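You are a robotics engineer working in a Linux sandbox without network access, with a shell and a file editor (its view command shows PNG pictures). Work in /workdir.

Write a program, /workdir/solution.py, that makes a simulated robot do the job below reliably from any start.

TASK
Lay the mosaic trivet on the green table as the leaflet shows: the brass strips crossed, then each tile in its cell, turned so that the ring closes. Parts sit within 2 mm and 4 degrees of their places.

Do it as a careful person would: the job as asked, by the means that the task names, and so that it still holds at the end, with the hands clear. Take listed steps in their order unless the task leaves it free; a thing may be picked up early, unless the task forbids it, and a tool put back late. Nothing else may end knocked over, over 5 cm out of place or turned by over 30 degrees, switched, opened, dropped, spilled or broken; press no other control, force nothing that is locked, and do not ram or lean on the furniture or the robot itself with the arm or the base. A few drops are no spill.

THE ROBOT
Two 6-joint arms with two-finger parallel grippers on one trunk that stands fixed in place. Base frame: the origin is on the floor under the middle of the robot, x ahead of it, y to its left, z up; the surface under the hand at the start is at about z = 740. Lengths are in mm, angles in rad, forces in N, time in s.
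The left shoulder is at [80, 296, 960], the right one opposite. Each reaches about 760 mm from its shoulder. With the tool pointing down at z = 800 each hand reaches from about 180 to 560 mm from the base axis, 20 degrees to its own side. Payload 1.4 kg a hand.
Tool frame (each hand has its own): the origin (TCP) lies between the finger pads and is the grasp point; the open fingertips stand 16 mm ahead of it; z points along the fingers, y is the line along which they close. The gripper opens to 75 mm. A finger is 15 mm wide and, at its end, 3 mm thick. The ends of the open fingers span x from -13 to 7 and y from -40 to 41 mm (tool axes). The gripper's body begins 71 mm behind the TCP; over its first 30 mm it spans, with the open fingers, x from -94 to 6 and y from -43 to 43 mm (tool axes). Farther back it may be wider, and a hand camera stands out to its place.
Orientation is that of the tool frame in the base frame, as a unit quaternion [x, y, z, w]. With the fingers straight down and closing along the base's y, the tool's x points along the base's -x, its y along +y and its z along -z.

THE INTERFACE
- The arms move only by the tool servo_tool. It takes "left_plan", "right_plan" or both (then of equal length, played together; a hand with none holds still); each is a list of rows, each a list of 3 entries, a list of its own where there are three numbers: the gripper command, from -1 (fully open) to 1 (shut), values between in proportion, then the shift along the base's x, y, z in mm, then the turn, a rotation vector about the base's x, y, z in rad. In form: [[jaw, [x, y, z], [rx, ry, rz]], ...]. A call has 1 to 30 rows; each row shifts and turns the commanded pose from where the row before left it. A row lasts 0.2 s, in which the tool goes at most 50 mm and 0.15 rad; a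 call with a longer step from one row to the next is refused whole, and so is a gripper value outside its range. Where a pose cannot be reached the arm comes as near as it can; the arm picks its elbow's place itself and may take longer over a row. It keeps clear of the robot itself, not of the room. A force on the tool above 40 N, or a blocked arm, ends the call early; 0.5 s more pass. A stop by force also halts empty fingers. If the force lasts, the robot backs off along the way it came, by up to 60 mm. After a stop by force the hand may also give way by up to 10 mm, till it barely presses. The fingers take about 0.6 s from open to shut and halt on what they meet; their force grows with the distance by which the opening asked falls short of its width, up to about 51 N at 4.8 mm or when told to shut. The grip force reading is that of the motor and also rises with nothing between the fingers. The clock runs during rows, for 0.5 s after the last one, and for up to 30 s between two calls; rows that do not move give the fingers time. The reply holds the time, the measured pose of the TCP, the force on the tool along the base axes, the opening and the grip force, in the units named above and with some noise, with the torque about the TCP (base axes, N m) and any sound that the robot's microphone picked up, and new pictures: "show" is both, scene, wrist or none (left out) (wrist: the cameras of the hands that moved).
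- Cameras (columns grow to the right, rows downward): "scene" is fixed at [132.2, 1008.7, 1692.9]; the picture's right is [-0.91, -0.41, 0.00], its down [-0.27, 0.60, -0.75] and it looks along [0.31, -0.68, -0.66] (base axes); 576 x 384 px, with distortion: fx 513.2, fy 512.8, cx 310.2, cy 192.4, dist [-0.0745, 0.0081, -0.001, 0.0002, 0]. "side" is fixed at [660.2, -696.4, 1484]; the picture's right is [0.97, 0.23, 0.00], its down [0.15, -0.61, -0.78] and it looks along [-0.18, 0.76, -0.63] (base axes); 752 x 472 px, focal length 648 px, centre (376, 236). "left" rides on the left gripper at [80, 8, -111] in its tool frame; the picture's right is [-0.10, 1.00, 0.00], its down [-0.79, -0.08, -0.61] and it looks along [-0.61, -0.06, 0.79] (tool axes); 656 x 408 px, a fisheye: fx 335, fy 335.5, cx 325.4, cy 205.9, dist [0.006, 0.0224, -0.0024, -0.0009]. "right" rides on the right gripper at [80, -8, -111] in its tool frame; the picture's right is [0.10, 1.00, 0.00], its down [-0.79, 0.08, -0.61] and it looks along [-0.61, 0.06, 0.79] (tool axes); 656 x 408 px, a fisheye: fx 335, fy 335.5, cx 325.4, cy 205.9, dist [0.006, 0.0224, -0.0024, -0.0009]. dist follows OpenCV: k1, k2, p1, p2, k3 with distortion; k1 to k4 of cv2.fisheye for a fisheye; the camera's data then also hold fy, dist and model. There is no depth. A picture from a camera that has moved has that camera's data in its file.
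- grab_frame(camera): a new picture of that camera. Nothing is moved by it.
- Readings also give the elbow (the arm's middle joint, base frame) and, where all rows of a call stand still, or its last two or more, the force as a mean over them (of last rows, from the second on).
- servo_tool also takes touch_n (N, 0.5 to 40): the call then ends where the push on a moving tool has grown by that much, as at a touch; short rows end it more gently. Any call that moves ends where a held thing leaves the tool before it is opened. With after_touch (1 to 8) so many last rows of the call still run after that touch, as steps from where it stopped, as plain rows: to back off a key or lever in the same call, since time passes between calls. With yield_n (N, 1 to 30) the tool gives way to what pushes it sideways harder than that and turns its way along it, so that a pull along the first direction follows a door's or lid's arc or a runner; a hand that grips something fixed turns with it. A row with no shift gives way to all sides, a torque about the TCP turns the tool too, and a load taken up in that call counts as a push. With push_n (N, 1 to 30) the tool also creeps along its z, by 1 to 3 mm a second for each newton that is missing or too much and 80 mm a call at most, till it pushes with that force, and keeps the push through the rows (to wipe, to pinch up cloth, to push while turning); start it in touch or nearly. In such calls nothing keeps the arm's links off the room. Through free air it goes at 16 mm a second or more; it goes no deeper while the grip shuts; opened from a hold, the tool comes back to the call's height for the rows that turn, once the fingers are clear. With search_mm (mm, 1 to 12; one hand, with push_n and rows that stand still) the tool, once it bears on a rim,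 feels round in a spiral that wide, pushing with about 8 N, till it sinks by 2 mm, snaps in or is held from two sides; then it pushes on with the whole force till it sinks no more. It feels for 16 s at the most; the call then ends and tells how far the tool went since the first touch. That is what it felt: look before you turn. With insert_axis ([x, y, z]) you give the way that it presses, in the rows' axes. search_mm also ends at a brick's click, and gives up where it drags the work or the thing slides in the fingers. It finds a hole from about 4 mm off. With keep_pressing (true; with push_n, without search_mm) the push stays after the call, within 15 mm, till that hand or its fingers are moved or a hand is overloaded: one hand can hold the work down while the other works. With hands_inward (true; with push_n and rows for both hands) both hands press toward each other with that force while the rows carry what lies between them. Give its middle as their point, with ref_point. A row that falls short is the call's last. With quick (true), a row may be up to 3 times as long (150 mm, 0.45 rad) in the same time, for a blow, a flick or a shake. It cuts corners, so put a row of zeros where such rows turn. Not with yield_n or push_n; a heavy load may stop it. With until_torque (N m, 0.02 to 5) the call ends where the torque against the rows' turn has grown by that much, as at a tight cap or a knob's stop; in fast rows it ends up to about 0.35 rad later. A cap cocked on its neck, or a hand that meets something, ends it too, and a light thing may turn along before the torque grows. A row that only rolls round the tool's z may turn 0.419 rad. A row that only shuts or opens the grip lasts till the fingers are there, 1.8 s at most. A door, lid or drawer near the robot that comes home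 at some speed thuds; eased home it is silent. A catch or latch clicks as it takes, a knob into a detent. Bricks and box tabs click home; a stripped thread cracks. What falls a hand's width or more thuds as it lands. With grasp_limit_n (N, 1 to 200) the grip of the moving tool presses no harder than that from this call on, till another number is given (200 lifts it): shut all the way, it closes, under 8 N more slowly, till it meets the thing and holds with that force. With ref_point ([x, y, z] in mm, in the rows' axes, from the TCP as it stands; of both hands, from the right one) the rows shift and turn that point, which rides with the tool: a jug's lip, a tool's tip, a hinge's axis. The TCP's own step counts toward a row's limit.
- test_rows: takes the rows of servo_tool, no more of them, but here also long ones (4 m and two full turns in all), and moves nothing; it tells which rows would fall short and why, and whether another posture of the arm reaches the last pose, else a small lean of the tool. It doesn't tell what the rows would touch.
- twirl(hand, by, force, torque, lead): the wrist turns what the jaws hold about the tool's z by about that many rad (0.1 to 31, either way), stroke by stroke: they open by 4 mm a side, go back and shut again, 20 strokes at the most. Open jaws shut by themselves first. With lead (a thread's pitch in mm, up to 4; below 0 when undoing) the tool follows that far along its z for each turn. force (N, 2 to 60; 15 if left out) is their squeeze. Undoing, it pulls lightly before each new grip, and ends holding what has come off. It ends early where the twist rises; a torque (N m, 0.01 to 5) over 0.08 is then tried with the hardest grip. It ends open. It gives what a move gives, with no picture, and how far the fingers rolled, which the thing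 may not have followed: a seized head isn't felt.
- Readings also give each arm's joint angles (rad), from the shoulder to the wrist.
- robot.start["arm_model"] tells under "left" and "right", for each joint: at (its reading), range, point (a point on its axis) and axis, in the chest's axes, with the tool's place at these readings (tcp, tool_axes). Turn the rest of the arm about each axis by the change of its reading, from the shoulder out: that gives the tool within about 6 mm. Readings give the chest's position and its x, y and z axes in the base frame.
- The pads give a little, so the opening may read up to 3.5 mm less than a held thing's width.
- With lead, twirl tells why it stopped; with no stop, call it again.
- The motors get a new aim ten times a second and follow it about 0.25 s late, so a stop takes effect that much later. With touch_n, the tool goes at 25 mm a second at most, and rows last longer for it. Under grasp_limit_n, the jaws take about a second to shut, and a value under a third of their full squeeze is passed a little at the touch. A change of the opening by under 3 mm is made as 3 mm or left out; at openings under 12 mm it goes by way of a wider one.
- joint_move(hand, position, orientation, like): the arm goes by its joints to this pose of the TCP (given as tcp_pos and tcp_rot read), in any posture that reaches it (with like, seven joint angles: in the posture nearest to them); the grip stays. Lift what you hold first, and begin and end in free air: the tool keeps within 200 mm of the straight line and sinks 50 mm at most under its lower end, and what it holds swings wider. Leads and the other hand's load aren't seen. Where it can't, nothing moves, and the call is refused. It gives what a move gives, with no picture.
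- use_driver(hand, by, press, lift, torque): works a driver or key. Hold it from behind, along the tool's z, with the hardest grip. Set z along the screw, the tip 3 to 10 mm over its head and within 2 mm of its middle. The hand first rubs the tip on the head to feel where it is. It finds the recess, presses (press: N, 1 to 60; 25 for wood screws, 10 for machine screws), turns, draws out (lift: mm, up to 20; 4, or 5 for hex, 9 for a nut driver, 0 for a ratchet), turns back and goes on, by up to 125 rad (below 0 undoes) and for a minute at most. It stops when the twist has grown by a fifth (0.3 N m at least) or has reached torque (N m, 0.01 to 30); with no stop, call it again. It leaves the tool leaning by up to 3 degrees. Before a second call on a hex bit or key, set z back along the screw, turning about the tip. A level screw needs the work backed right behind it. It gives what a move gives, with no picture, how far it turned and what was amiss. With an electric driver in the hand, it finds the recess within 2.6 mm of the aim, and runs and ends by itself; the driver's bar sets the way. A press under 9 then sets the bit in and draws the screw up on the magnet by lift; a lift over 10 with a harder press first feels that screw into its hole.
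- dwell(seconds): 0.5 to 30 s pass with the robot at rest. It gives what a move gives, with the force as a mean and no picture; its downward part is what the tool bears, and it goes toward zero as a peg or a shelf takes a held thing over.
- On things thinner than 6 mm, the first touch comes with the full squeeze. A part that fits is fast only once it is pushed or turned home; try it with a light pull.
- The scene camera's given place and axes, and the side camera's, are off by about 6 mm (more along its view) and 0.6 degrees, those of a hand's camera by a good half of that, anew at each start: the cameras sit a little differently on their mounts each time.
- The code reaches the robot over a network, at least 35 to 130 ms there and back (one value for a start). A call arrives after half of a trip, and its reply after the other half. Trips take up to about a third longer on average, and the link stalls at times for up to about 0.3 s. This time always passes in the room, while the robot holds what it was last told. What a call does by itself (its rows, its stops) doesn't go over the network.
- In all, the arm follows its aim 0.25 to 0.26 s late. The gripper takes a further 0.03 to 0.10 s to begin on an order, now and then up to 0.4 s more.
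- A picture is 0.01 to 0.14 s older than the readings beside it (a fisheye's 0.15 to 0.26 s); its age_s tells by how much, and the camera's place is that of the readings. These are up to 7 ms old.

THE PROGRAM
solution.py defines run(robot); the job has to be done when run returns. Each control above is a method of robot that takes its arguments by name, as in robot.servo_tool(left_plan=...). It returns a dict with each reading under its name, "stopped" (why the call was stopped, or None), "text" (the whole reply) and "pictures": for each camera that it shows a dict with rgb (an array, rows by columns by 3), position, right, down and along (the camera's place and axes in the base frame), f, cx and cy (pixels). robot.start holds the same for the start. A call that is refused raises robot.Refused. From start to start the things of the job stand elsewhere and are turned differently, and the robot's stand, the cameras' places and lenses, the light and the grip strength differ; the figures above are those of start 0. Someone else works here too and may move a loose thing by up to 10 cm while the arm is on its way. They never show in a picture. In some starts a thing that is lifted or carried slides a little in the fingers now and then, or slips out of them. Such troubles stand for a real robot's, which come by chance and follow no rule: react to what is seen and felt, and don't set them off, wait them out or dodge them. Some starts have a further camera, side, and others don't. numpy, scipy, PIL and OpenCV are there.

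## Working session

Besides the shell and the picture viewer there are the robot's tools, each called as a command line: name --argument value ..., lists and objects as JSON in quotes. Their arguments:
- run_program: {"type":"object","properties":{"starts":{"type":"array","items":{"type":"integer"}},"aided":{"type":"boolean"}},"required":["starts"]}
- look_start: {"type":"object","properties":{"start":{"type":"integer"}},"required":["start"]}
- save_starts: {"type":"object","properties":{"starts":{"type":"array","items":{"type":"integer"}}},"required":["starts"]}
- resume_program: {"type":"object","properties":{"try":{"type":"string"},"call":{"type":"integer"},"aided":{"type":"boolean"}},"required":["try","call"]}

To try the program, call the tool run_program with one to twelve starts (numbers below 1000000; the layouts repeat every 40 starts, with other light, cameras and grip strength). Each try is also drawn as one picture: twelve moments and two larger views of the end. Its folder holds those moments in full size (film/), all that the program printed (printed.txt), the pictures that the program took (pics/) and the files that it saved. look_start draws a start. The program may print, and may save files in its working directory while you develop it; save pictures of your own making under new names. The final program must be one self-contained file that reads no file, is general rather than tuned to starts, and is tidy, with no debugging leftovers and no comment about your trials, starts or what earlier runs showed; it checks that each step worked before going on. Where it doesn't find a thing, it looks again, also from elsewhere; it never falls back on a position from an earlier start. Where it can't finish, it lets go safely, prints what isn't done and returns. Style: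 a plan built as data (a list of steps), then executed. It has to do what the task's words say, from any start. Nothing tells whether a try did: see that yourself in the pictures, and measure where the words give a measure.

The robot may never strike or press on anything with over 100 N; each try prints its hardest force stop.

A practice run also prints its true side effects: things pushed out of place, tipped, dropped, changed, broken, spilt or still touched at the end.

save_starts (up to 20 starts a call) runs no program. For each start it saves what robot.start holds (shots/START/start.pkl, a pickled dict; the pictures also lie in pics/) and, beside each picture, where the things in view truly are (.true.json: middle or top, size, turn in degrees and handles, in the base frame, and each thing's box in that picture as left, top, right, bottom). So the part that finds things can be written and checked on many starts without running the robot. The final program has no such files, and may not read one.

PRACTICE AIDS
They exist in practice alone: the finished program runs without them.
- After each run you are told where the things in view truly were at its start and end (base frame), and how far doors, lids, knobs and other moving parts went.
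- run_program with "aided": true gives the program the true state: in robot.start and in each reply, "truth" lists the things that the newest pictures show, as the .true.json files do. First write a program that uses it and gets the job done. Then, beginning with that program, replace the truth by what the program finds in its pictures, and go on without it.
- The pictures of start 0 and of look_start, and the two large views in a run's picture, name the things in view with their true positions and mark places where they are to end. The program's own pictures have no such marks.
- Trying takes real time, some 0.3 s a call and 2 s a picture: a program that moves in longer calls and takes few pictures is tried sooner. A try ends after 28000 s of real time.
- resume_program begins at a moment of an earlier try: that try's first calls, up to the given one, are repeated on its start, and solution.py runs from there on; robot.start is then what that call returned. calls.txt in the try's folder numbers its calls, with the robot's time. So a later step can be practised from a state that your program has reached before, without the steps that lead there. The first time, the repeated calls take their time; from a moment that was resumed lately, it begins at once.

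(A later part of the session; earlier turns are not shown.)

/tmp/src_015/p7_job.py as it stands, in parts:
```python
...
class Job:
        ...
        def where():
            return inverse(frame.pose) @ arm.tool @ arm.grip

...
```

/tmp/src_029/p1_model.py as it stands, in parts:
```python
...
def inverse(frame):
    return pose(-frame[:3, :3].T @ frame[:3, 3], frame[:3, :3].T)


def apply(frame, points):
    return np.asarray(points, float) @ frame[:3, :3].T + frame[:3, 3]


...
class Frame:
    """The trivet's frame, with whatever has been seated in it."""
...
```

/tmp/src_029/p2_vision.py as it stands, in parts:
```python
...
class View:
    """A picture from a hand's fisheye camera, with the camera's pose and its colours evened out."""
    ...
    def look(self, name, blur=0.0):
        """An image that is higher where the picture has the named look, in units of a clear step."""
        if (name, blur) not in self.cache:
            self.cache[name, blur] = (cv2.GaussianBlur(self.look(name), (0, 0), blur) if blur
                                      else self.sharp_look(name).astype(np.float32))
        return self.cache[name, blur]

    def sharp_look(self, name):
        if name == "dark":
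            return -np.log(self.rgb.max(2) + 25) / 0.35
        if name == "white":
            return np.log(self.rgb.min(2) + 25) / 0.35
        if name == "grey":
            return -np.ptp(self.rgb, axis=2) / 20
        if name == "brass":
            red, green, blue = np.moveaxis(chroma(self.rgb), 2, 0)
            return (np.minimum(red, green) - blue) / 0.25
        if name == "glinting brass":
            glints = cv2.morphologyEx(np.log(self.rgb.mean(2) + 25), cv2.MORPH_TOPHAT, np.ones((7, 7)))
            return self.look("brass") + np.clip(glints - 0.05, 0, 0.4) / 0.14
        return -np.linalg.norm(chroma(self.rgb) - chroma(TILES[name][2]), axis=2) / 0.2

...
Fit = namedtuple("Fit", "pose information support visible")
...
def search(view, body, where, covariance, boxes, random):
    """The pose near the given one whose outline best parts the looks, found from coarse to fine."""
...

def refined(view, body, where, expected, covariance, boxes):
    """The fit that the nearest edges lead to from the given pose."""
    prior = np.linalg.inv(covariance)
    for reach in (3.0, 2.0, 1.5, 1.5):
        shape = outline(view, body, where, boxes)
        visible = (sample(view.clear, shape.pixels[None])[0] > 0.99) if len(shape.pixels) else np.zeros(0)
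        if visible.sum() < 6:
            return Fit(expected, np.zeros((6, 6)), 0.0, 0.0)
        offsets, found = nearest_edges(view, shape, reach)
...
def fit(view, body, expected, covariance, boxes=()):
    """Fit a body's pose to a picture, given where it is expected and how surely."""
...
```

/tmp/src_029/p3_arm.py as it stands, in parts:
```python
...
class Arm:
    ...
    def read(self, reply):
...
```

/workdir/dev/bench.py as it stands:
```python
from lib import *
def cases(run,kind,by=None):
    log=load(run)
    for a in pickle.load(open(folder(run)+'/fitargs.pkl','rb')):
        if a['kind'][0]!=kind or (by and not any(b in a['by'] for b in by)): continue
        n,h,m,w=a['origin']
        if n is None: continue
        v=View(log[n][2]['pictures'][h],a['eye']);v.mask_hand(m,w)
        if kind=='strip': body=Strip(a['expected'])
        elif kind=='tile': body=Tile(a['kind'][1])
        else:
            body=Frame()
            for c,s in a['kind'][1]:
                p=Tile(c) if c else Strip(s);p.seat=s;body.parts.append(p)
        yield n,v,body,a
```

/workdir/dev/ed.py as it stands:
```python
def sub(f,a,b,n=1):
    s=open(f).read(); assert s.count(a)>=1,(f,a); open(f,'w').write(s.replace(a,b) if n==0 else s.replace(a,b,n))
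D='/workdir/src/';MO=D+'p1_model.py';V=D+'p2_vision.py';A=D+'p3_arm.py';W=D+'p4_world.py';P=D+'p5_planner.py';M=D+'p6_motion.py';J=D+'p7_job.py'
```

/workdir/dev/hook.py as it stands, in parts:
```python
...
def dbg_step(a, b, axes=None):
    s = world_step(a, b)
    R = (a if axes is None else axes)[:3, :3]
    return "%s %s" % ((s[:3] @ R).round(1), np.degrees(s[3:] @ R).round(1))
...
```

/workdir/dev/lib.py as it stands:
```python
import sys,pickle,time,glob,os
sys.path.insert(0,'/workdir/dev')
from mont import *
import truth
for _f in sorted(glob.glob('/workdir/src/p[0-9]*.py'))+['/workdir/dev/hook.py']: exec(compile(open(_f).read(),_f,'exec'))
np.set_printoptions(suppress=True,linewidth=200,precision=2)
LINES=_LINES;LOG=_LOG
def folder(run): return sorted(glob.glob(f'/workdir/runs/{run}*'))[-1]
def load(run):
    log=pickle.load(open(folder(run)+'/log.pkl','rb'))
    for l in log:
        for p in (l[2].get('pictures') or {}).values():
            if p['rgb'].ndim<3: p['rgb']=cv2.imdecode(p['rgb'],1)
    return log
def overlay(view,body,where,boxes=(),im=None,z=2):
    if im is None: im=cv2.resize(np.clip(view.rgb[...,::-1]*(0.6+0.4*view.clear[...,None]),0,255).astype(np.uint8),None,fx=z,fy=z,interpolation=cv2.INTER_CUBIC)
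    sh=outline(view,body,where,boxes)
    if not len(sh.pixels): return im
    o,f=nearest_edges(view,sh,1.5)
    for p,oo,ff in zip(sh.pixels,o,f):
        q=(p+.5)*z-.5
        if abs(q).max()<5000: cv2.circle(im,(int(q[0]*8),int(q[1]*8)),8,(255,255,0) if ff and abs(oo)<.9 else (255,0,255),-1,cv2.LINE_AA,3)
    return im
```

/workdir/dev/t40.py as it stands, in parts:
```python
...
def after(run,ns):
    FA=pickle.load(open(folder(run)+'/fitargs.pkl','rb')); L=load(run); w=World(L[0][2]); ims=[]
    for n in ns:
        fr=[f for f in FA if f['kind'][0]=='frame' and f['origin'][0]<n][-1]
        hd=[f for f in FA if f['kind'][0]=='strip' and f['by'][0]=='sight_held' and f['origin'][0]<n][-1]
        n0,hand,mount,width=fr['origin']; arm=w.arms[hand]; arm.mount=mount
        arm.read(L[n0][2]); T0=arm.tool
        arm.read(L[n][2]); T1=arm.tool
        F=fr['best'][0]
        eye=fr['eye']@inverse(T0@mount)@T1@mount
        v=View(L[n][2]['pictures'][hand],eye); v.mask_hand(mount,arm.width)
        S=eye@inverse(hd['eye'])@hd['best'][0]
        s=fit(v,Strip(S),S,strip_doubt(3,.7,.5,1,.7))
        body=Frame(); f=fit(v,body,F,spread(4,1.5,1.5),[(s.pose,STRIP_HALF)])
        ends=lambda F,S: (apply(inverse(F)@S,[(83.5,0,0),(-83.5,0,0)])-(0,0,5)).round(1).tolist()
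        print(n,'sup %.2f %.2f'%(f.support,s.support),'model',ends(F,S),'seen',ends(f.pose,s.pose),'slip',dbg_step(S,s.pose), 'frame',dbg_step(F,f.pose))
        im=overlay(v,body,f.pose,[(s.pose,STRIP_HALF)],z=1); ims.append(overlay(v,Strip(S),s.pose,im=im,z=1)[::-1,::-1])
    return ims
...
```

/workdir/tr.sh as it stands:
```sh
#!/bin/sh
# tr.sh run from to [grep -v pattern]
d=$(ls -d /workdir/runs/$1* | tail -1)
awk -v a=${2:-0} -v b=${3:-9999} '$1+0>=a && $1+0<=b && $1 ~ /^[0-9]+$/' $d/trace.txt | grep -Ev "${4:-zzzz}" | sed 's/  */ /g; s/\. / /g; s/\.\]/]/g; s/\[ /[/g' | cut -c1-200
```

View /workdir/view/a.png

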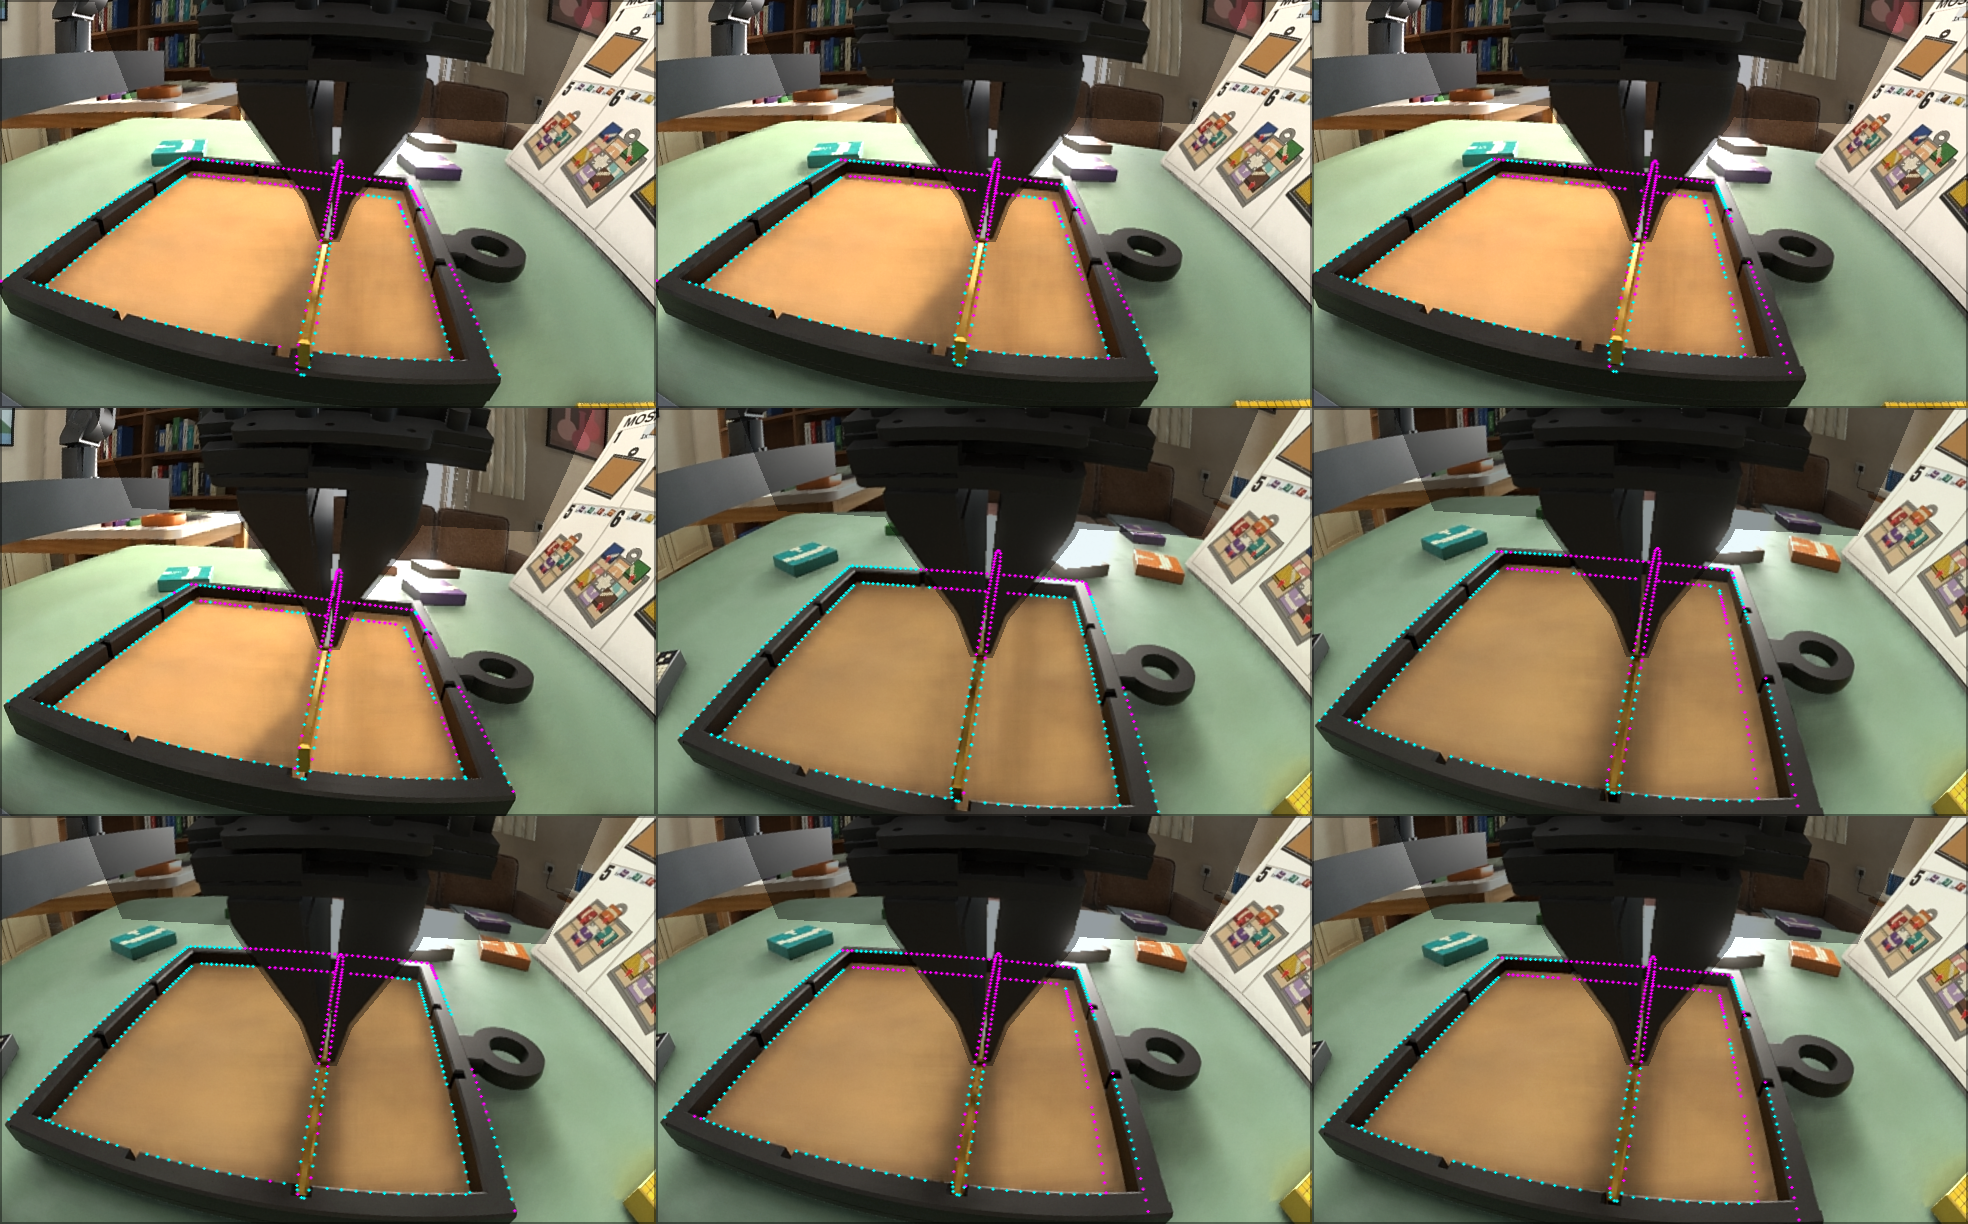

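```bash
cd /workdir/dev; grep "frame sup" ../runs/030_start5/trace.txt | sed -n 8,22p; cat > t42.py <<'E'
from bench import *
R={(r[0],r[1]):r for f in ('/tmp/f1.pkl','/tmp/f2.pkl') for r in pickle.load(open(f,'rb'))}
ims=[]
for run,N in (('030_start10',33),('030_start5',31)):
  for n,v,body,a in cases(run,'frame',['sight_frame']):
    if n!=N: continue
    best=R[run,n][-1] if (run,n) in R else Fit(*a['best'])
    ims.append(overlay(v,body,best.pose,a['boxes'],z=3.5)[::-1,::-1][500:,1100:2000])
    break
cv2.imwrite('../view/a.png',cv2.hconcat(ims))
E
export PYTHONPATH=.:$PYTHONPATH OMP_NUM_THREADS=1; python t42.py | sed 's/np.float64//g'
```

```text
 16     frame sup 0.98 vis 0.84 chi 0.2
 16     frame sup 0.96 vis 0.56 chi 1.0
 16     frame sup 0.87 vis 0.52 chi 0.4
 31     frame sup 0.89 vis 0.89 chi 5.8
 33     frame sup 0.92 vis 0.92 chi 5.1
 38     frame sup 0.90 vis 0.91 chi 3.6
 40     frame sup 0.90 vis 0.91 chi 2.0
 46     frame sup 0.91 vis 0.92 chi 1.3
 48     frame sup 0.91 vis 0.92 chi 0.6
 53     frame sup 0.91 vis 0.92 chi 0.5
 55     frame sup 0.93 vis 0.92 chi 0.5
 89     frame sup 1.00 vis 1.00 chi 0.4
 89     frame sup 1.00 vis 1.00 chi 1.6
 89     frame sup 0.78 vis 0.87 chi 0.4
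 89     frame sup 0.96 vis 0.92 chi 0.7
```

View /workdir/view/a.png

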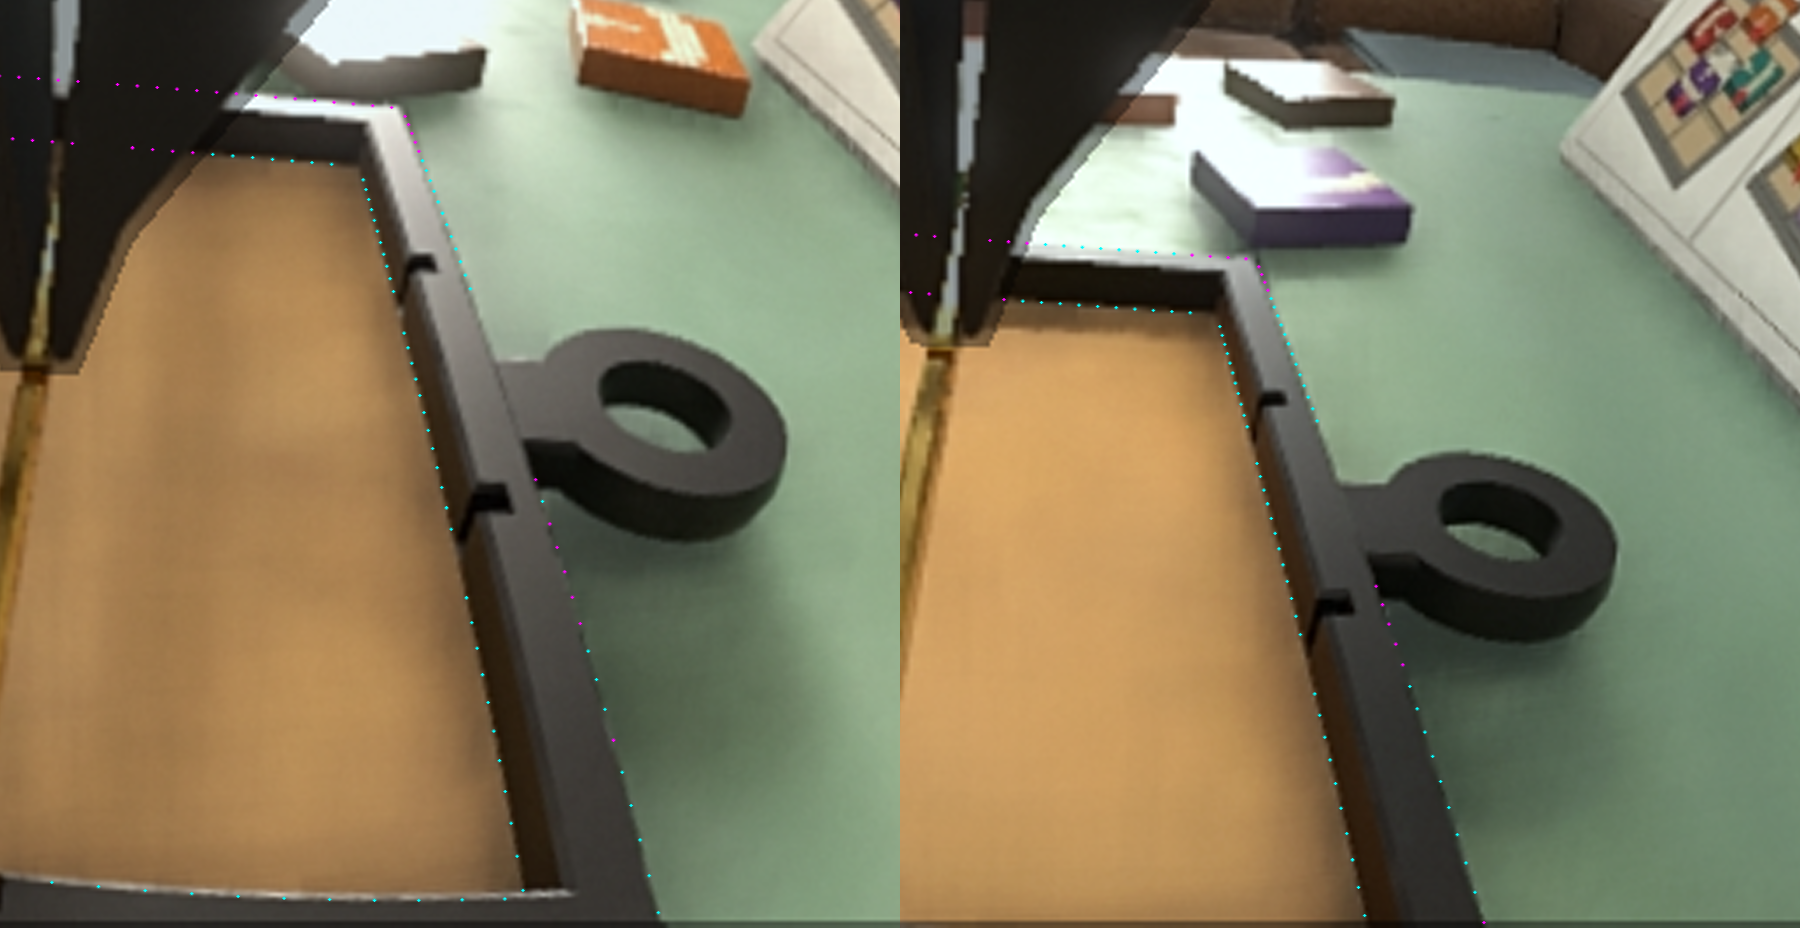

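```bash
cd /workdir; sed -n 1,15p src/p2_vision.py; grep -n '"dark"' src/*.py | cut -c1-140; cat > dev/t43.py <<'E'
from bench import *
import sys
mode=sys.argv[1]
base=View.sharp_look
W={'a':(1,0),'b':(.5,1),'c':(.3,1.3),'d':(.15,1.5)}[mode[0]]
def sl(self,name):
    if name=='iron':
        soft=np.log(self.rgb+25)
        return W[0]*self.look('dark')-W[1]*(soft[...,1]-(soft[...,0]+soft[...,2])/2)/0.13
    return base(self,name)
View.sharp_look=sl
e0=Frame.edges
def ed(self,eye):
    e=e0(self,eye); return e._replace(looks=np.where(e.looks=='dark','iron',e.looks))
Frame.edges=ed
R={(r[0],r[1]):r for f in ('/tmp/f1.pkl','/tmp/f2.pkl') for r in pickle.load(open(f,'rb'))}
out=[]
for run in '030_start5 030_start10 029_start6 030_start9 029_start15'.split():
    done=set()
    for n,v,body,a in cases(run,'frame',['sight_frame']):
        if (run,n) not in R or not np.allclose(R[run,n][2].pose,a['best'][0]): continue
        f=fit(v,body,a['expected'],a['cov'],a['boxes']); best=R[run,n][-1]
        d=np.linalg.norm((best.pose-f.pose)[:3,3]); out.append((f.support,d))
        if d>1.8: print(run,n,len(body.parts),'%.2f (ref %.2f)'%(f.support,best.support),dbg_step(best.pose,f.pose))
out=np.array(out); print(mode,len(out),out[:,0].mean().round(3),np.percentile(out[:,0],[5,25]),np.percentile(out[:,1],[50,90]))
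E
cd dev; export PYTHONPATH=.:$PYTHONPATH OMP_NUM_THREADS=1; (python t43.py a; python t43.py b) > /tmp/o1 & (python t43.py c; python t43.py d) > /tmp/o2; wait; cat /tmp/o1 /tmp/o2
```

```text
# ---------------------------------------------------------------------------- pictures

def sample(image, pixels):
    """Bilinear values of an image at an array of pixel positions."""
    flat = pixels.reshape(-1, pixels.shape[-2], 2).astype(np.float32)
    values = cv2.remap(image, flat, None, cv2.INTER_LINEAR, borderMode=cv2.BORDER_CONSTANT)
    return values.reshape(pixels.shape[:-1] + image.shape[2:])


def chroma(colours):
    logs = np.log(np.asarray(colours, np.float32) + 15)
    return logs - logs.mean(-1, keepdims=True)


src/p1_model.py:231:        look = "dark" if self.colour == "black" else self.colour
src/p1_model.py:278:            edges = box_outline(self.wall_half, apply(inverse(wall), eye), "dark", (0, 44, 0), 0.9)
src/p1_model.py:283:            edges = edges._replace(looks=np.where(outer, "dark", "grey"))
src/p1_model.py:305:        one = joined([edge_line((6.3, 0.9, 15.8), (6.3, 1.9, 15.8), -UP, "dark", 1, 3.0),
src/p1_model.py:306:                      edge_line(self.tip_outer, self.waist, (0, -1, 0), "dark", 12),
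src/p1_model.py:307:                      chosen(edge_line(self.waist, self.shoulder, (0, -1, 0), "dark", 16), slice(1, 13)),
src/p1_model.py:308:                      chosen(edge_line(self.tip_far, self.heel, (0, 1, 0), "dark", 24), slice(1, 20))])
src/p2_vision.py:65:        if name == "dark":
src/p4_world.py:69:        ring, outside = sample(view.look("dark"), pixels)
030_start10 33 0 0.68 (ref 0.90) [-5.3  2.3 -4.9] [-0.1  0.4  0.2]
030_start10 41 0 0.65 (ref 0.86) [-5.2  2.2 -5.1] [-0.2  0.5  0.2]
030_start10 47 0 0.64 (ref 0.87) [-5.2  2.1 -5.7] [-0.2  0.7  0.2]
030_start10 49 0 0.67 (ref 0.86) [-5.1  2.1 -4.7] [-0.2  0.3  0.2]
030_start10 55 0 0.65 (ref 0.89) [-5.3  2.1 -5.4] [-0.2  0.5  0.2]
030_start10 183 2 0.73 (ref 0.90) [ 0.1 -7.1 -0.1] [-0.1  0.   0. ]
029_start6 168 2 0.65 (ref 0.78) [ 0.  -7.3 -0.1] [-0.1  0.   0. ]
029_start15 173 2 0.71 (ref 0.83) [ 0.  -7.4 -0.1] [-0.1  0.   0. ]
029_start15 216 4 0.65 (ref 0.74) [ 0.3 -6.2 -0.2] [-0.   0.4 -0. ]
029_start15 225 4 0.63 (ref 0.77) [ 0.2 -7.2 -0.1] [-0.   0.2  0. ]
a 153 0.77 [0.65 0.73] [0.01 0.95]
030_start10 57 0 0.85 (ref 0.70) [ 5.1 -2.2  4.7] [ 0.1 -0.3 -0.2]
b 153 0.784 [0.67 0.74] [0.02 0.42]
030_start10 57 0 0.86 (ref 0.70) [ 5.1 -2.1  4.6] [ 0.1 -0.3 -0.1]
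c 153 0.785 [0.65 0.74] [0.02 0.45]
030_start10 57 0 0.88 (ref 0.70) [ 5.  -2.2  4.7] [ 0.1 -0.3 -0.1]
d 153 0.788 [0.65 0.74] [0.03 0.46]
```

```bash
cd /workdir; cp -r src /tmp/src_030; PYTHONPATH=dev:$PYTHONPATH python - <<'E'
from ed import *
sub(V,'''        if name == "white":''','''        if name == "iron":
            # Sheen makes the frame's top as light as the shaded table, but not as green.
            return 0.3 * self.look("dark") - np.log(self.rgb + 25) @ (-5, 10, -5)
        if name == "white":''')
sub(MO,'''apply(inverse(wall), eye), "dark", (0, 44, 0), 0.9)''','''apply(inverse(wall), eye), "iron", (0, 44, 0), 0.9)''')
sub(MO,'''np.where(outer, "dark", "grey")''','''np.where(outer, "iron", "grey")''')
E
cd dev; sed -i 's/spread(4,1.5,1.5)/spread(4,.8,.8)/' t40.py; PYTHONPATH=.:$PYTHONPATH python t40.py
```

```text
36 sup 0.92 0.73 model [[33.9, 83.8, 8.0], [33.2, -83.1, 4.3]] seen [[33.3, 80.6, 7.7], [33.4, -86.4, 5.7]] slip [-2.1  0.6  0.1] [-0.   0.7  0.4] frame [-0.4  1.  -0.5] [-0.1  0.   0.1]
44 sup 0.91 0.65 model [[33.2, 84.5, 8.4], [33.0, -82.5, 4.9]] seen [[34.0, 84.0, 8.8], [33.2, -82.9, 5.1]] slip [0.6 0.  0. ] [-0.  -0.  -0.1] frame [-0.5  0.9 -0.2] [-0.   0.   0.1]
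51 sup 0.91 0.64 model [[34.9, 84.7, 8.7], [35.2, -82.2, 4.8]] seen [[37.4, 81.1, 8.7], [35.9, -85.9, 4.8]] slip [-2.4 -0.8 -0.2] [ 0.   0.1 -0.5] frame [-0.8  1.2 -0.2] [-0.1  0.1  0.1]
58 sup 0.92 0.69 model [[28.9, 86.3, 20.0], [29.1, -80.3, 8.4]] seen [[26.9, 82.4, 19.0], [29.3, -84.4, 9.7]] slip [-3.6  0.7  0.2] [-0.   0.8  0.8] frame [ 0.3  0.3 -0.2] [-0. -0.  0.]
33 sup 0.91 0.96 model [[26.7, 85.2, 19.9], [26.4, -81.6, 11.0]] seen [[25.6, 85.2, 19.2], [26.0, -81.6, 10.8]] slip [-0.1  0.1  0. ] [-0.   0.2  0.1] frame [ 0.8 -0.   0.5] [-0.  -0.1 -0.2]
37 sup 0.92 0.71 model [[32.4, 85.7, 10.7], [31.4, -81.3, 6.9]] seen [[30.1, 89.9, 6.6], [26.8, -77.0, 1.9]] slip [ 2.9 -0.6 -0.1] [ 0.  -0.3 -0.8] frame [ 4.1 -1.3  4.5] [ 0.1 -0.2  0. ]
45 sup 0.92 0.79 model [[31.1, 83.3, 4.7], [30.9, -83.7, 4.1]] seen [[26.3, 88.4, 0.4], [26.7, -78.6, -1.7]] slip [5.1 0.8 0.1] [ 0.  -0.6  0.3] frame [ 3.8 -0.1  5. ] [ 0.1 -0.2  0.1]
53 sup 0.92 0.73 model [[31.3, 83.5, 4.0], [31.3, -83.5, 2.8]] seen [[26.9, 89.5, 1.0], [26.4, -77.5, -2.4]] slip [5.  0.3 0.1] [ 0.  -0.8 -0.2] frame [ 4.3 -0.9  4.1] [ 0.1 -0.1 -0. ]
61 sup 0.91 0.80 model [[32.3, 84.9, 8.7], [31.7, -82.1, 6.4]] seen [[27.2, 88.1, 4.5], [27.7, -78.9, 2.7]] slip [2.2 0.3 0. ] [0.  0.1 0.4] frame [ 4.3 -0.9  4. ] [ 0.  -0.1  0. ]
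```

```bash
cd /workdir/dev; cat > t44.py <<'E'
import re,glob,numpy as np
rows=[]
for run in sorted(glob.glob('../runs/02[2-9]_*')+glob.glob('../runs/030_*')):
    try: lines=open(run+'/trace.txt').read().split('\n')
    except: continue
    cur=None
    num=lambda s:[np.array(g.split(),float) for g in re.findall(r'\[([^\[\]]*)\]',s)]
    for l in lines:
        if ' move ' in l:
            if cur and cur['went']: rows.append(cur)
            cur=dict(run=run[8:],n=l.split()[0],part=[],held=[],went=[],side=None,lean=re.search(r'lean (\S+)',l).group(1)) if 'brass' in l and 'True' in l else None
        elif cur is not None:
            if ' part sup' in l: cur['part'].append((float(l.split()[3]),num(l)[1][1]))
            if ' held sup' in l: cur['held'].append(num(l)[1][1])
            if 'went lead' in l: cur['went'].append(num(l))
    if cur and cur['went']: rows.append(cur)
X=[]
for c in rows:
    w=c['went'][-1]; lead=w[3]; tilt=np.cross([0,0,1],np.r_[lead,0])@w[2]
    p=sum(x[1] for x in c['part'])
    if len(c['went'])>2 or abs(p)>1.3: print(c['run'],c['n'],c['lean'],c['part'],c['held'],len(c['went']),'tilt %.1f z %.1f'%(tilt,w[1][2]))
    if len(c['went'])==2: X.append((p,sum(c['held']),tilt,c['part'][-1][1],w[1][2]))
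X=np.array(X); print(len(X),X.mean(0).round(2),X.std(0).round(2)); print(np.corrcoef(X.T).round(2))
E
python t44.py | sed 's/np.float64//g'
```

```text
022_start15 89 28 [(0.9, (-0.0)), (0.71, (0.5))] [(-2.2), (-0.9), (-1.3)] 6 tilt 0.6 z 2.1
029_start15 177 10 [(0.96, (0.6)), (0.89, (-0.4))] [(-2.6), (-0.0)] 4 tilt 0.2 z -0.2
029_start6 93 35 [(0.83, (1.4)), (0.67, (1.2))] [(-0.1)] 2 tilt 0.1 z 0.3
030_start10 19 20 [(0.95, (-0.3)), (0.93, (0.4))] [(0.0), (-0.0), (0.0), (0.0)] 8 tilt 0.8 z 7.5
030_start5 19 28 [(0.79, (-0.9)), (0.66, (-2.8))] [(0.1), (0.7), (0.1), (0.1)] 7 tilt 4.0 z 14.1
030_start8 49 20 [(0.93, (1.3)), (0.88, (0.3))] [(-0.0)] 2 tilt 0.2 z 0.3
54 [0.37 0.   0.56 0.06 0.09] [0.63 0.64 0.32 0.55 0.62]
[[ 1.   -0.13 -0.17  0.62 -0.13]
 [-0.13  1.    0.23 -0.23  0.07]
 [-0.17  0.23  1.   -0.36  0.29]
 [ 0.62 -0.23 -0.36  1.   -0.14]
 [-0.13  0.07  0.29 -0.14  1.  ]]
```

```bash
cd /workdir; grep -E "STEP|TROUBLE|move " runs/030_start11/trace.txt | head -30 | cut -c1-170; grep -n "orange" runs/030_start10/trace.txt | grep -v tiles | cut -c1-150
```

```text
  0 STEP all tiles within reach
 16 STEP lower strip near the handle
 19   move brass strip right cost 16.2 False lean 20 back 14 twist 30 from [ 479. -218.] to [375.  60.]
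 36   move brass strip right cost 2.8 True lean 10 back 14 twist 0 from [ 474. -279.] to [509. -95.]
 58 STEP lower strip far from the handle
 60   move brass strip right cost 2.3 False lean 13 back 14 twist 0 from [378.  60.] to [375.  60.]
 78   move brass strip right cost 2.3 False lean 13 back 14 twist 0 from [376.  63.] to [375.  60.]
 96   move brass strip right cost 2.3 False lean 13 back 14 twist 0 from [375.  62.] to [375.  60.]
114   move brass strip right cost 2.3 False lean 13 back 14 twist 0 from [376.  62.] to [375.  60.]
132   move brass strip right cost 2.3 False lean 13 back 14 twist 0 from [375.  63.] to [375.  60.]
150   move brass strip right cost 2.3 False lean 13 back 14 twist 0 from [373.  61.] to [375.  60.]
168   move brass strip right cost 2.3 False lean 13 back 14 twist 0 from [376.  63.] to [375.  60.]
183 TROUBLE no strip gets to the seat
205   move brass strip left cost 2.3 True lean 28 back 8 twist 0 from [378.  64.] to [454. -94.]
227 STEP upper strip on the left
230   move brass strip right cost 2.7 True lean 10 back 14 twist 0 from [ 474. -313.] to [481. -67.]
253 STEP upper strip on the right
256   move brass strip right cost 2.6 True lean 10 back 14 twist 0 from [ 473. -351.] to [ 481. -120.]
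278 STEP black tile
278   move black tile left cost 7.5 True lean 28 back 0 twist 0 from [630. 167.] to [481. -93.]
299 STEP purple tile
299   move purple tile left cost 10.3 False lean 35 back 0 twist 0 from [642.  66.] to [270. -60.]
315   move purple tile right cost 7.4 True lean 28 back 0 twist 0 from [273. -62.] to [427. -93.]
336 STEP teal tile
336   move teal tile right cost 14.0 True lean 41 back 0 twist 0 from [497. 164.] to [ 481. -147.]
356 STEP red tile
356   move red tile right cost 10.7 False lean 28 back 0 twist 0 from [ 632. -362.] to [375. 120.]
370   move red tile right cost 7.1 True lean 20 back 0 twist 0 from [378. 124.] to [482. -39.]
389 STEP orange tile
389   move orange tile left cost 9.1 False lean 20 back 0 twist 0 from [ 334. -173.] to [ 305. -180.]
321:316 STEP orange tile
322:316   move orange tile left cost 9.9 True lean 35 back 12 twist 0 from [670. 147.] to [534. -40.]
347:344 TROUBLE the orange tile isn't in its seat
364:360   move orange tile right cost 9.3 True lean 19 back 12 twist 0 from [537. -32.] to [534. -41.]
```

```bash
cd /workdir; ./tr.sh 030_start11 56 97 'frame sup|glide|align' | cut -c1-150; ./tr.sh 030_start11 199 206 'frame sup|glide|align' | cut -c1-150; ./tr.sh 030_start10 316 385 'frame sup|glide|strip\?|tiles|errors' | cut -c1-150; python dev/pics2.py 030s11:60,78 030s10:333,334,337,340 c=3
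```

```text
 58 SEAT sup 0.92 vis 0.93 [-1.3 -0.5 1.4] [-0.2 -0 -0.1] [0.5 1.5 1.7]
 58 STEP lower strip far from the handle
 60 side 0.97 0.94
 60 side sup 0.97 vis 1.00 notch 1.44 [378 59.7 748.7] [2.7 -2.1]
 60 move brass strip right cost 2.3 False lean 13 back 14 twist 0 from [378 60] to [375 60]
 63 part sup 0.78 vis 1.00 [3.4 -0.3 -2.4] [0.1 1.2 -2.5]
 66 touch 3.0 [-2.4 0 3 ]
 67 part sup 0.65 vis 0.90 [-0.7 1.4 -0.1] [0 -0.3 0.1]
 69 width 1.7
 78 side 0.99 0.91
 78 side sup 0.99 vis 1.00 notch 1.71 [375.8 63.2 749.1] [2.7 -1.9]
 78 move brass strip right cost 2.3 False lean 13 back 14 twist 0 from [376 63] to [375 60]
 81 part sup 0.87 vis 1.00 [2.6 -2.3 -3.1] [0.1 1.7 -2.7]
 84 touch 3.0 [-3.3 -0.2 3 ]
 85 part sup 0.72 vis 0.90 [-0.9 1.8 -0.1] [0 -0.4 0.1]
 87 width 2.0
 96 side 0.98 0.93
 96 side sup 0.98 vis 1.00 notch 1.99 [374.9 62.1 749.1] [2.8 -2.3]
 96 move brass strip right cost 2.3 False lean 13 back 14 twist 0 from [375 62] to [375 60]
202 frame 10 [481.2 -94 751.7] -0.33806609449482294 [74.9 -5.2 -5 0.2]
202 strip? 1.07 1.03 0.99 [377.7 62.8 745.1] [[97, 99], [51, 48]]
202 strip? 0.93 0.75 0.98 [479.3 -347.2 744.8] [[98, 90], [50, 84]]
202 strip? 0.90 0.75 0.98 [474.6 -310 748.7] [[98, 90], [18, 78]]
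202 strip? 0.01 0.33 0.28 [708.8 -215 751.2] [[21, 21], [25, 28]]
202 strip? 0.00 0.31 0.15 [350.5 -109.7 751.5] [[15, 14], [17, 9]]
202 strip? 0.00 0.28 0.31 [780.9 -64.2 769.8] [[16, 26], [24, 31]]
202 strip? 0.01 0.28 0.30 [746.9 -205.7 754.7] [[32, 19], [30, 29]]
202 strip? 0.01 0.25 0.40 [795.8 -161.9 746.2] [[34, 40], [29, 37]]
202 strip? 0.01 0.24 0.27 [655.7 -197.4 758.2] [[16, 16], [18, 27]]
202 strips [[378.0, 63.0, 745.0], [479.0, -347.0, 745.0], [475.0, -310.0, 749.0]]
202 tiles {'black': [630.0, 167.0, 746.0], 'orange': [334.0, -173.0, 745.0], 'red': [632.0, -362.0, 746.0], 'purple': [642.0, 66.0, 745.0], 'teal': [4
202 errors [array([-0., 10., 16., 78., -4., 33., 24., 2., 5]), array([-1., -2., -6., -47., 21., 5., -14., -1., 1])]
205 side 0.85 0.93
205 side sup 0.85 vis 1.00 notch 1.99 [377.8 64.3 748.3] [-0.7 -1.4]
205 move brass strip left cost 2.3 True lean 28 back 8 twist 0 from [378 64] to [454 -94]
316 SEAT sup 0.85 vis 0.84 [1.1 0.1 -0.2] [-0.1 0.1 0.1] [0.1 1.2 0.3]
316 STEP orange tile
316 move orange tile left cost 9.9 True lean 35 back 12 twist 0 from [670 147] to [534 -40]
319 part sup 0.78 vis 1.00 [1.3 0.7 0.8] [0.1 1.6 0.5]
322 part sup 0.80 vis 1.00 [-0.4 -1.2 1.2] [-0.1 -1.8 -0.3]
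322 align [1.4 -0.5 -0.7 0.3]
323 width 48.8
326 held sup 0.81 vis 0.77 [-0.7 -0.3 0.2] [-0.1 -0.2 -0.2]
328 align [-3.2 0.6 -4.5 -0.1]
329 align [-0.9 -0.8 -1 -0.2]
330 went lead [5.7 2.8 5.9] [4.8 2.3 9.9] [4.2 -5 0.4] [-1 -1] 48.8
331 went lead [1.9 0.4 5.7] [1.7 0.5 6.3] [0.3 -1.1 0.3] [-1 -1] 48.8
335 SEAT sup 0.62 vis 0.85 [0.7 -0.3 3.8] [12.3 -0.5 -1.5] [1.4 2.9 9.4]
338 SEAT sup 0.59 vis 0.80 [2.3 2 3.1] [11 0.1 -3.4] [3.9 5.2 8.2]
340 SEAT sup 0.53 vis 0.85 [-0.3 -0.3 4.2] [12.7 -0.1 -1.2] [0.8 2.9 9.8]
344 SEAT sup 0.84 vis 0.80 [-0.9 2.7 6.2] [12 0.3 -1.7] [1.7 5.3 11.8]
344 TROUBLE the orange tile isn't in its seat
360 frame 6 [480.4 -41.5 752 ] 0.21922227978495776 [62.2 -0.8 -0.7 -3.3]
360 strips []
360 move orange tile right cost 9.3 True lean 19 back 12 twist 0 from [537 -32] to [534 -41]
364 part sup 0.78 vis 0.90 [0.2 -2.5 8.5] [10.3 -1.5 2.1]
365 part sup 0.81 vis 0.90 [-0.2 -2.5 8.9] [10.5 -1.5 2.2]
368 part sup 0.81 vis 0.84 [0.1 -0.9 1.2] [0.2 -0.2 -0 ]
368 align [0.7 5.4 2 0.4]
369 align [0.7 4.9 1.3 0.2]
370 align [0.5 4.8 1.1 0.3]
371 align [-0.7 3.9 2.3 0.2]
372 width 49.0
375 held sup 0.85 vis 0.80 [1.4 0 -0.7] [0.4 1 -0.8]
377 align [-5.7 -0.3 -3.7 0.2]
378 align [-0.9 -1.7 -1.4 0.1]
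379 went lead [1.8 1.5 4.7] [1.2 0.9 8.5] [4.5 -4.2 -0 ] [-1 -1] 49.0
380 went lead [1.4 -0.2 2.7] [1.3 -0.3 3.4] [0.6 -1 -0 ] [-1 -1] 49.0
384 SEAT sup 0.68 vis 0.84 [-0.2 -0.5 -0.3] [-0.1 -0.2 -0.2] [0.4 0.6 0.4]
384 STEP brown tile
384 move brown tile left cost 12.2 False lean 28 back 0 twist 0 from [573 127] to [305 60]
```

View /workdir/view/a.png

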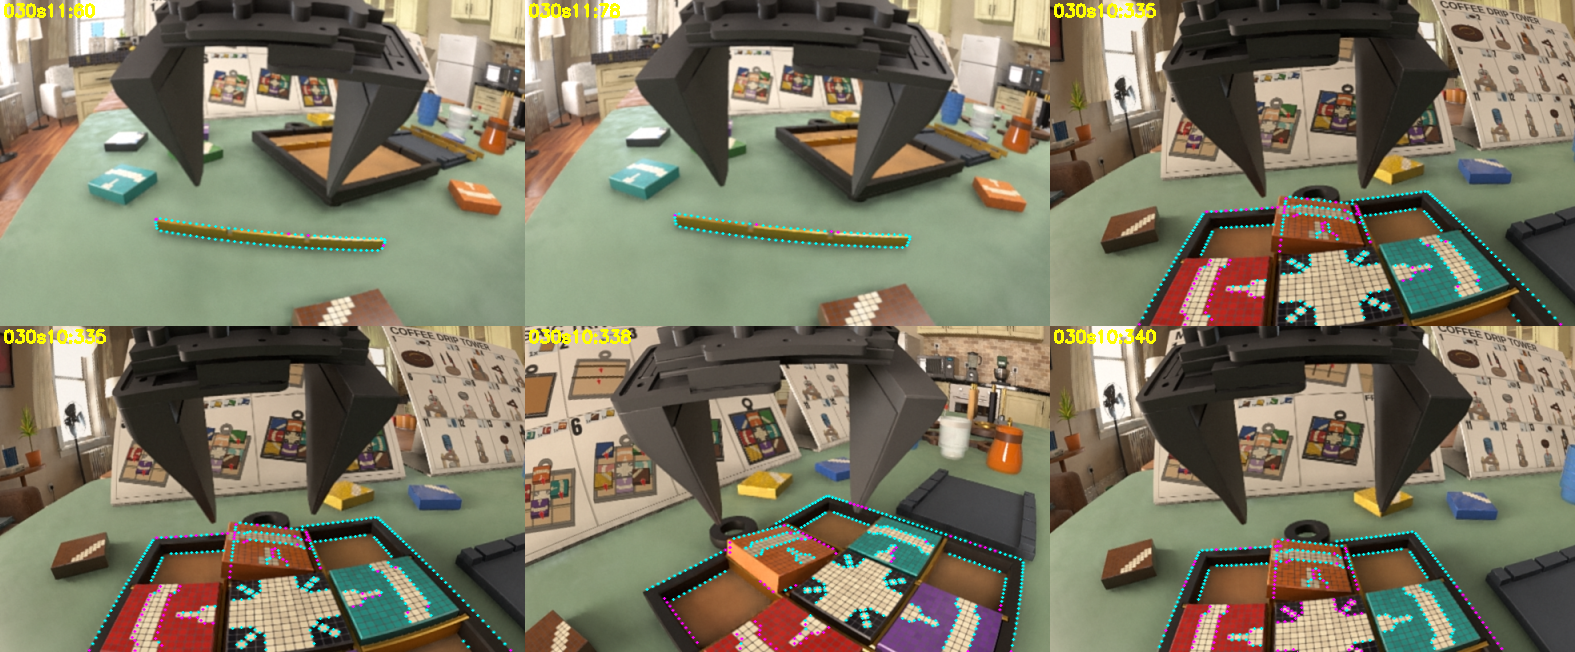

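```bash
cd /workdir/dev; cat > t45.py <<'E'
import re,glob,numpy as np
rows=[]
num=lambda s:[np.array(g.split(),float) for g in re.findall(r'\[([^\[\]]*)\]',s)]
import sys
for run in sorted(sum((glob.glob('../runs/%s_*'%p) for p in sys.argv[1:]),[])):
    try: lines=open(run+'/trace.txt').read().split('\n')
    except: continue
    cur=None
    for l in lines:
        if ' move ' in l or 'STEP' in l:
            if cur and cur['went']: rows.append(cur)
            cur=dict(run=run[8:],n=l.split()[0],name=l.split()[2],went=[],seat=[],tr=0,lean=re.search(r'lean (\S+)',l).group(1),back=re.search(r'back (\S+)',l).group(1)) if ' move ' in l and 'tile' in l and 'True' in l else None
        elif cur is not None:
            if 'SEAT' in l: cur['seat'].append(num(l)[2].max())
            if 'TROUBLE' in l: cur['tr']=l
            if 'went lead' in l: cur['went'].append(num(l))
    if cur and cur['went']: rows.append(cur)
z=np.array([c['went'][-1][1][2] for c in rows]); print(len(z),np.histogram(z,np.arange(-1,9))[0])
for c in rows:
    w=c['went'][-1]
    if w[1][2]>4.6 or c['tr'] or len(c['went'])>2 or len(c['seat'])>1: print(c['run'],c['n'],c['name'],c['lean'],c['back'],len(c['went']),w[1],w[2],w[3],[float(x) for x in c['seat']],c['tr'])
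E
python t45.py 022 029 030
```

```text
121 [ 0  1  2 10 38 41 18 11  0]
022_start13 293 purple 28 0 2 [ 1.1 -1.2  5.4] [ 0.4 -0.9  0. ] [-1. -1.] [0.8] 0
022_start13 382 orange 28 0 2 [ 1.9 -0.4  4.8] [ 0.6 -1.4  0. ] [-1. -1.] [1.2] 0
022_start13 424 yellow 41 12 2 [0.4 1.2 5.2] [ 1.3 -0.6  0.2] [-1. -1.] [1.0] 0
022_start15 332 brown 35 0 2 [0.9 0.7 6.6] [ 1.1 -0.8  0. ] [-1. -1.] [2.3] 0
022_start15 373 yellow 10 0 2 [0.3 1.8 4.9] [-0.3 -0.8  0. ] [-1.  1.] [1.7] 0
022_start15 411 green 28 0 2 [-0.7 -0.7  4.7] [ 0.  -0.6 -0.1] [-1. -1.] [0.6] 0
022_start15 445 blue 28 0 3 [ 0.5 -0.5  3.5] [ 0.7 -1.  -0. ] [-1. -1.] [0.6] 0
022_start26 116 black 28 12 2 [ 0.8 -0.4  4.8] [ 0.5 -0.7  0.1] [-1. -1.] [0.9] 0
022_start26 151 purple 20 0 2 [ 1.7 -0.2  4.8] [ 0.6 -1.2  0. ] [-1. -1.] [1.5] 0
022_start26 378 green 20 0 2 [0.9 1.  5.8] [ 0.6 -1.2  0. ] [-1. -1.] [1.0] 0
022_start26 399 blue 35 0 2 [-0.8  1.8  5.2] [-0.3 -0.7 -0.4] [-1.  1.] [1.5] 0
022_start7 173 teal 10 0 2 [ 1.9 -1.   4.7] [ 0.5  0.2 -0.1] [ 1. -1.] [1.1] 0
022_start7 241 orange 28 0 2 [ 3.5 -2.5  5.9] [ 0.2 -1.5 -0.2] [-1. -1.] [9.6, 8.5, 9.3, 7.2] 268 TROUBLE the orange tile isn't in its seat
022_start7 281 orange 27 0 2 [-0.9 -1.5  2.9] [ 0.5 -0.7 -0.1] [-1. -1.] [0.9, 0.8] 0
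022_start7 394 brown 20 0 2 [ 0.7 -1.   6.4] [ 0.1 -0.7 -0. ] [-1. -1.] [1.0] 0
022_start7 514 blue 28 0 4 [0.1 2.2 2.7] [-0.3 -0.7 -0.3] [-1.  1.] [1.0] 0
029_start15 206 black 20 0 2 [ 1.5 -1.1  3.4] [ 0.5  0.4 -0. ] [ 1. -1.] [6.0, 1.4] 0
029_start15 244 purple 10 0 2 [1.6 0.  4.7] [ 0.5 -0.5  0. ] [-1. -1.] [0.7] 0
029_start15 333 teal 10 0 2 [0.9 0.3 5.9] [0.4 0.4 0. ] [ 1. -1.] [1.2] 0
029_start15 400 orange 28 0 2 [ 2.4 -1.1  6.1] [ 0.4 -1.1 -0. ] [-1. -1.] [0.6, 0.9] 0
029_start15 439 brown 10 0 2 [-0.2 -0.1  1.8] [ 0.8 -0.6  0. ] [-1. -1.] [3.2, 2.9, 6.4, 5.1] 465 TROUBLE the brown tile isn't in its seat
029_start26 240 purple 10 0 2 [ 0.8 -0.5  6.1] [ 0.6 -0.9  0. ] [-1. -1.] [1.2] 0
029_start26 276 teal 10 0 2 [ 1.2 -0.5  5.9] [ 0.5  0.2 -0. ] [ 1. -1.] [1.9] 0
029_start26 380 brown 10 0 2 [-0.2 -0.1  6.3] [ 0.7 -0.5  0.1] [-1. -1.] [1.1] 0
029_start26 413 yellow 10 0 2 [0.8 0.2 3.6] [-0.5 -0.8 -0.2] [-1.  1.] [5.7, 5.1, 1.4] 0
029_start4 249 red 20 0 2 [-0.5  0.9  2.7] [-0.6 -0.5 -0. ] [-1.  1.] [4.8, 2.0] 0
029_start6 196 black 28 0 2 [1.  0.6 5.5] [ 0.4 -1.3  0.1] [-1. -1.] [1.0] 0
029_start6 414 green 28 0 2 [ 1.4 -1.4  5.6] [ 0.7 -1.1 -0. ] [-1. -1.] [1.2] 0
029_start6 449 blue 35 0 4 [ 2.3 -1.3  2.2] [-1.1 -1.4  0. ] [-1.  1.] [1.6] 0
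030_start10 316 orange 35 12 2 [1.7 0.5 6.3] [ 0.3 -1.1  0.3] [-1. -1.] [9.4, 8.2, 9.8, 11.8] 344 TROUBLE the orange tile isn't in its seat
030_start10 398 brown 10 0 3 [ 0.1 -0.7  5.6] [ 0.4 -1.1 -0.2] [-1. -1.] [0.8] 0
030_start10 425 yellow 36 12 2 [0.  0.6 5.6] [ 0.9 -0.3 -0.2] [-1. -1.] [0.9] 0
030_start10 460 green 20 0 2 [ 0.8 -0.8  4.7] [ 0.6 -0.8  0.1] [-1. -1.] [0.8] 0
030_start10 499 blue 28 0 2 [1.4 0.4 6.3] [-0.2 -1.  -0.1] [-1.  1.] [1.4] 0
030_start11 278 black 28 0 2 [ 0.4 -2.1  4.7] [ 0.1 -0.8  0.2] [-1. -1.] [0.6] 0
030_start11 370 red 20 0 2 [1.1 1.  5. ] [ 0.9  0.3 -0. ] [ 1. -1.] [1.6] 0
030_start11 513 blue 28 0 2 [-0.1  0.8  5.2] [-0.3 -0.7 -0. ] [-1.  1.] [1.5] 0
030_start12 172 teal 28 0 2 [-0.5 -0.2  5. ] [-1.  -0.8 -0.2] [-1.  1.] [1.2] 0
030_start12 349 brown 20 0 2 [-0.5  0.5  5.5] [ 1.  -0.9  0.1] [-1. -1.] [0.7] 0
030_start12 406 green 20 0 2 [-0.6 -1.6  4.7] [ 0.2 -0.6  0. ] [-1. -1.] [1.0] 0
030_start12 426 blue 35 0 2 [1.7 0.8 6.4] [-1.6  0.7  0. ] [1. 1.] [1.0] 0
030_start5 295 red 10 0 2 [ 0.3 -0.   4.7] [-0.8 -0.5  0. ] [-1.  1.] [0.5] 0
030_start8 656 brown -0 0 2 [-0.1 -0.1  5.2] [ 0.8 -0.7  0.1] [-1. -1.] [1.5] 0
030_start8 676 yellow 34 0 4 [ 0.6 -0.3  6.6] [1.1 0.7 0.1] [ 1. -1.] [0.8] 0
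030_start8 722 blue 35 0 3 [ 0.5 -0.9  3.3] [ 0.6 -0.9 -0. ] [-1. -1.] [0.6] 0
030_start9 197 black 20 0 2 [ 0.7 -2.3  4.8] [ 0.1 -1.  -0.1] [-1. -1.] [0.8] 0
030_start9 272 red 21 0 2 [ 0.4 -1.   5.7] [-1.1 -0.9 -0.3] [-1.  1.] [0.8] 0
030_start9 292 orange 29 0 2 [ 1.7 -2.   6.5] [ 0.5 -1.  -0.1] [-1. -1.] [0.9] 0
030_start9 312 brown 35 0 2 [ 0.6 -1.6  5. ] [ 0.3 -1.1  0. ] [-1. -1.] [0.6] 0
030_start9 350 yellow 9 0 2 [-0.3 -1.   4.7] [-0.8 -0.7 -0.1] [-1.  1.] [0.8] 0
030_start9 500 blue 20 0 2 [1.1 0.7 4.8] [-0.5 -1.  -0. ] [-1.  1.] [0.6] 0
030_start9 651 green 19 0 2 [ 0.8 -1.1  6.1] [ 0.5 -1.   0.2] [-1. -1.] [0.9] 0
```

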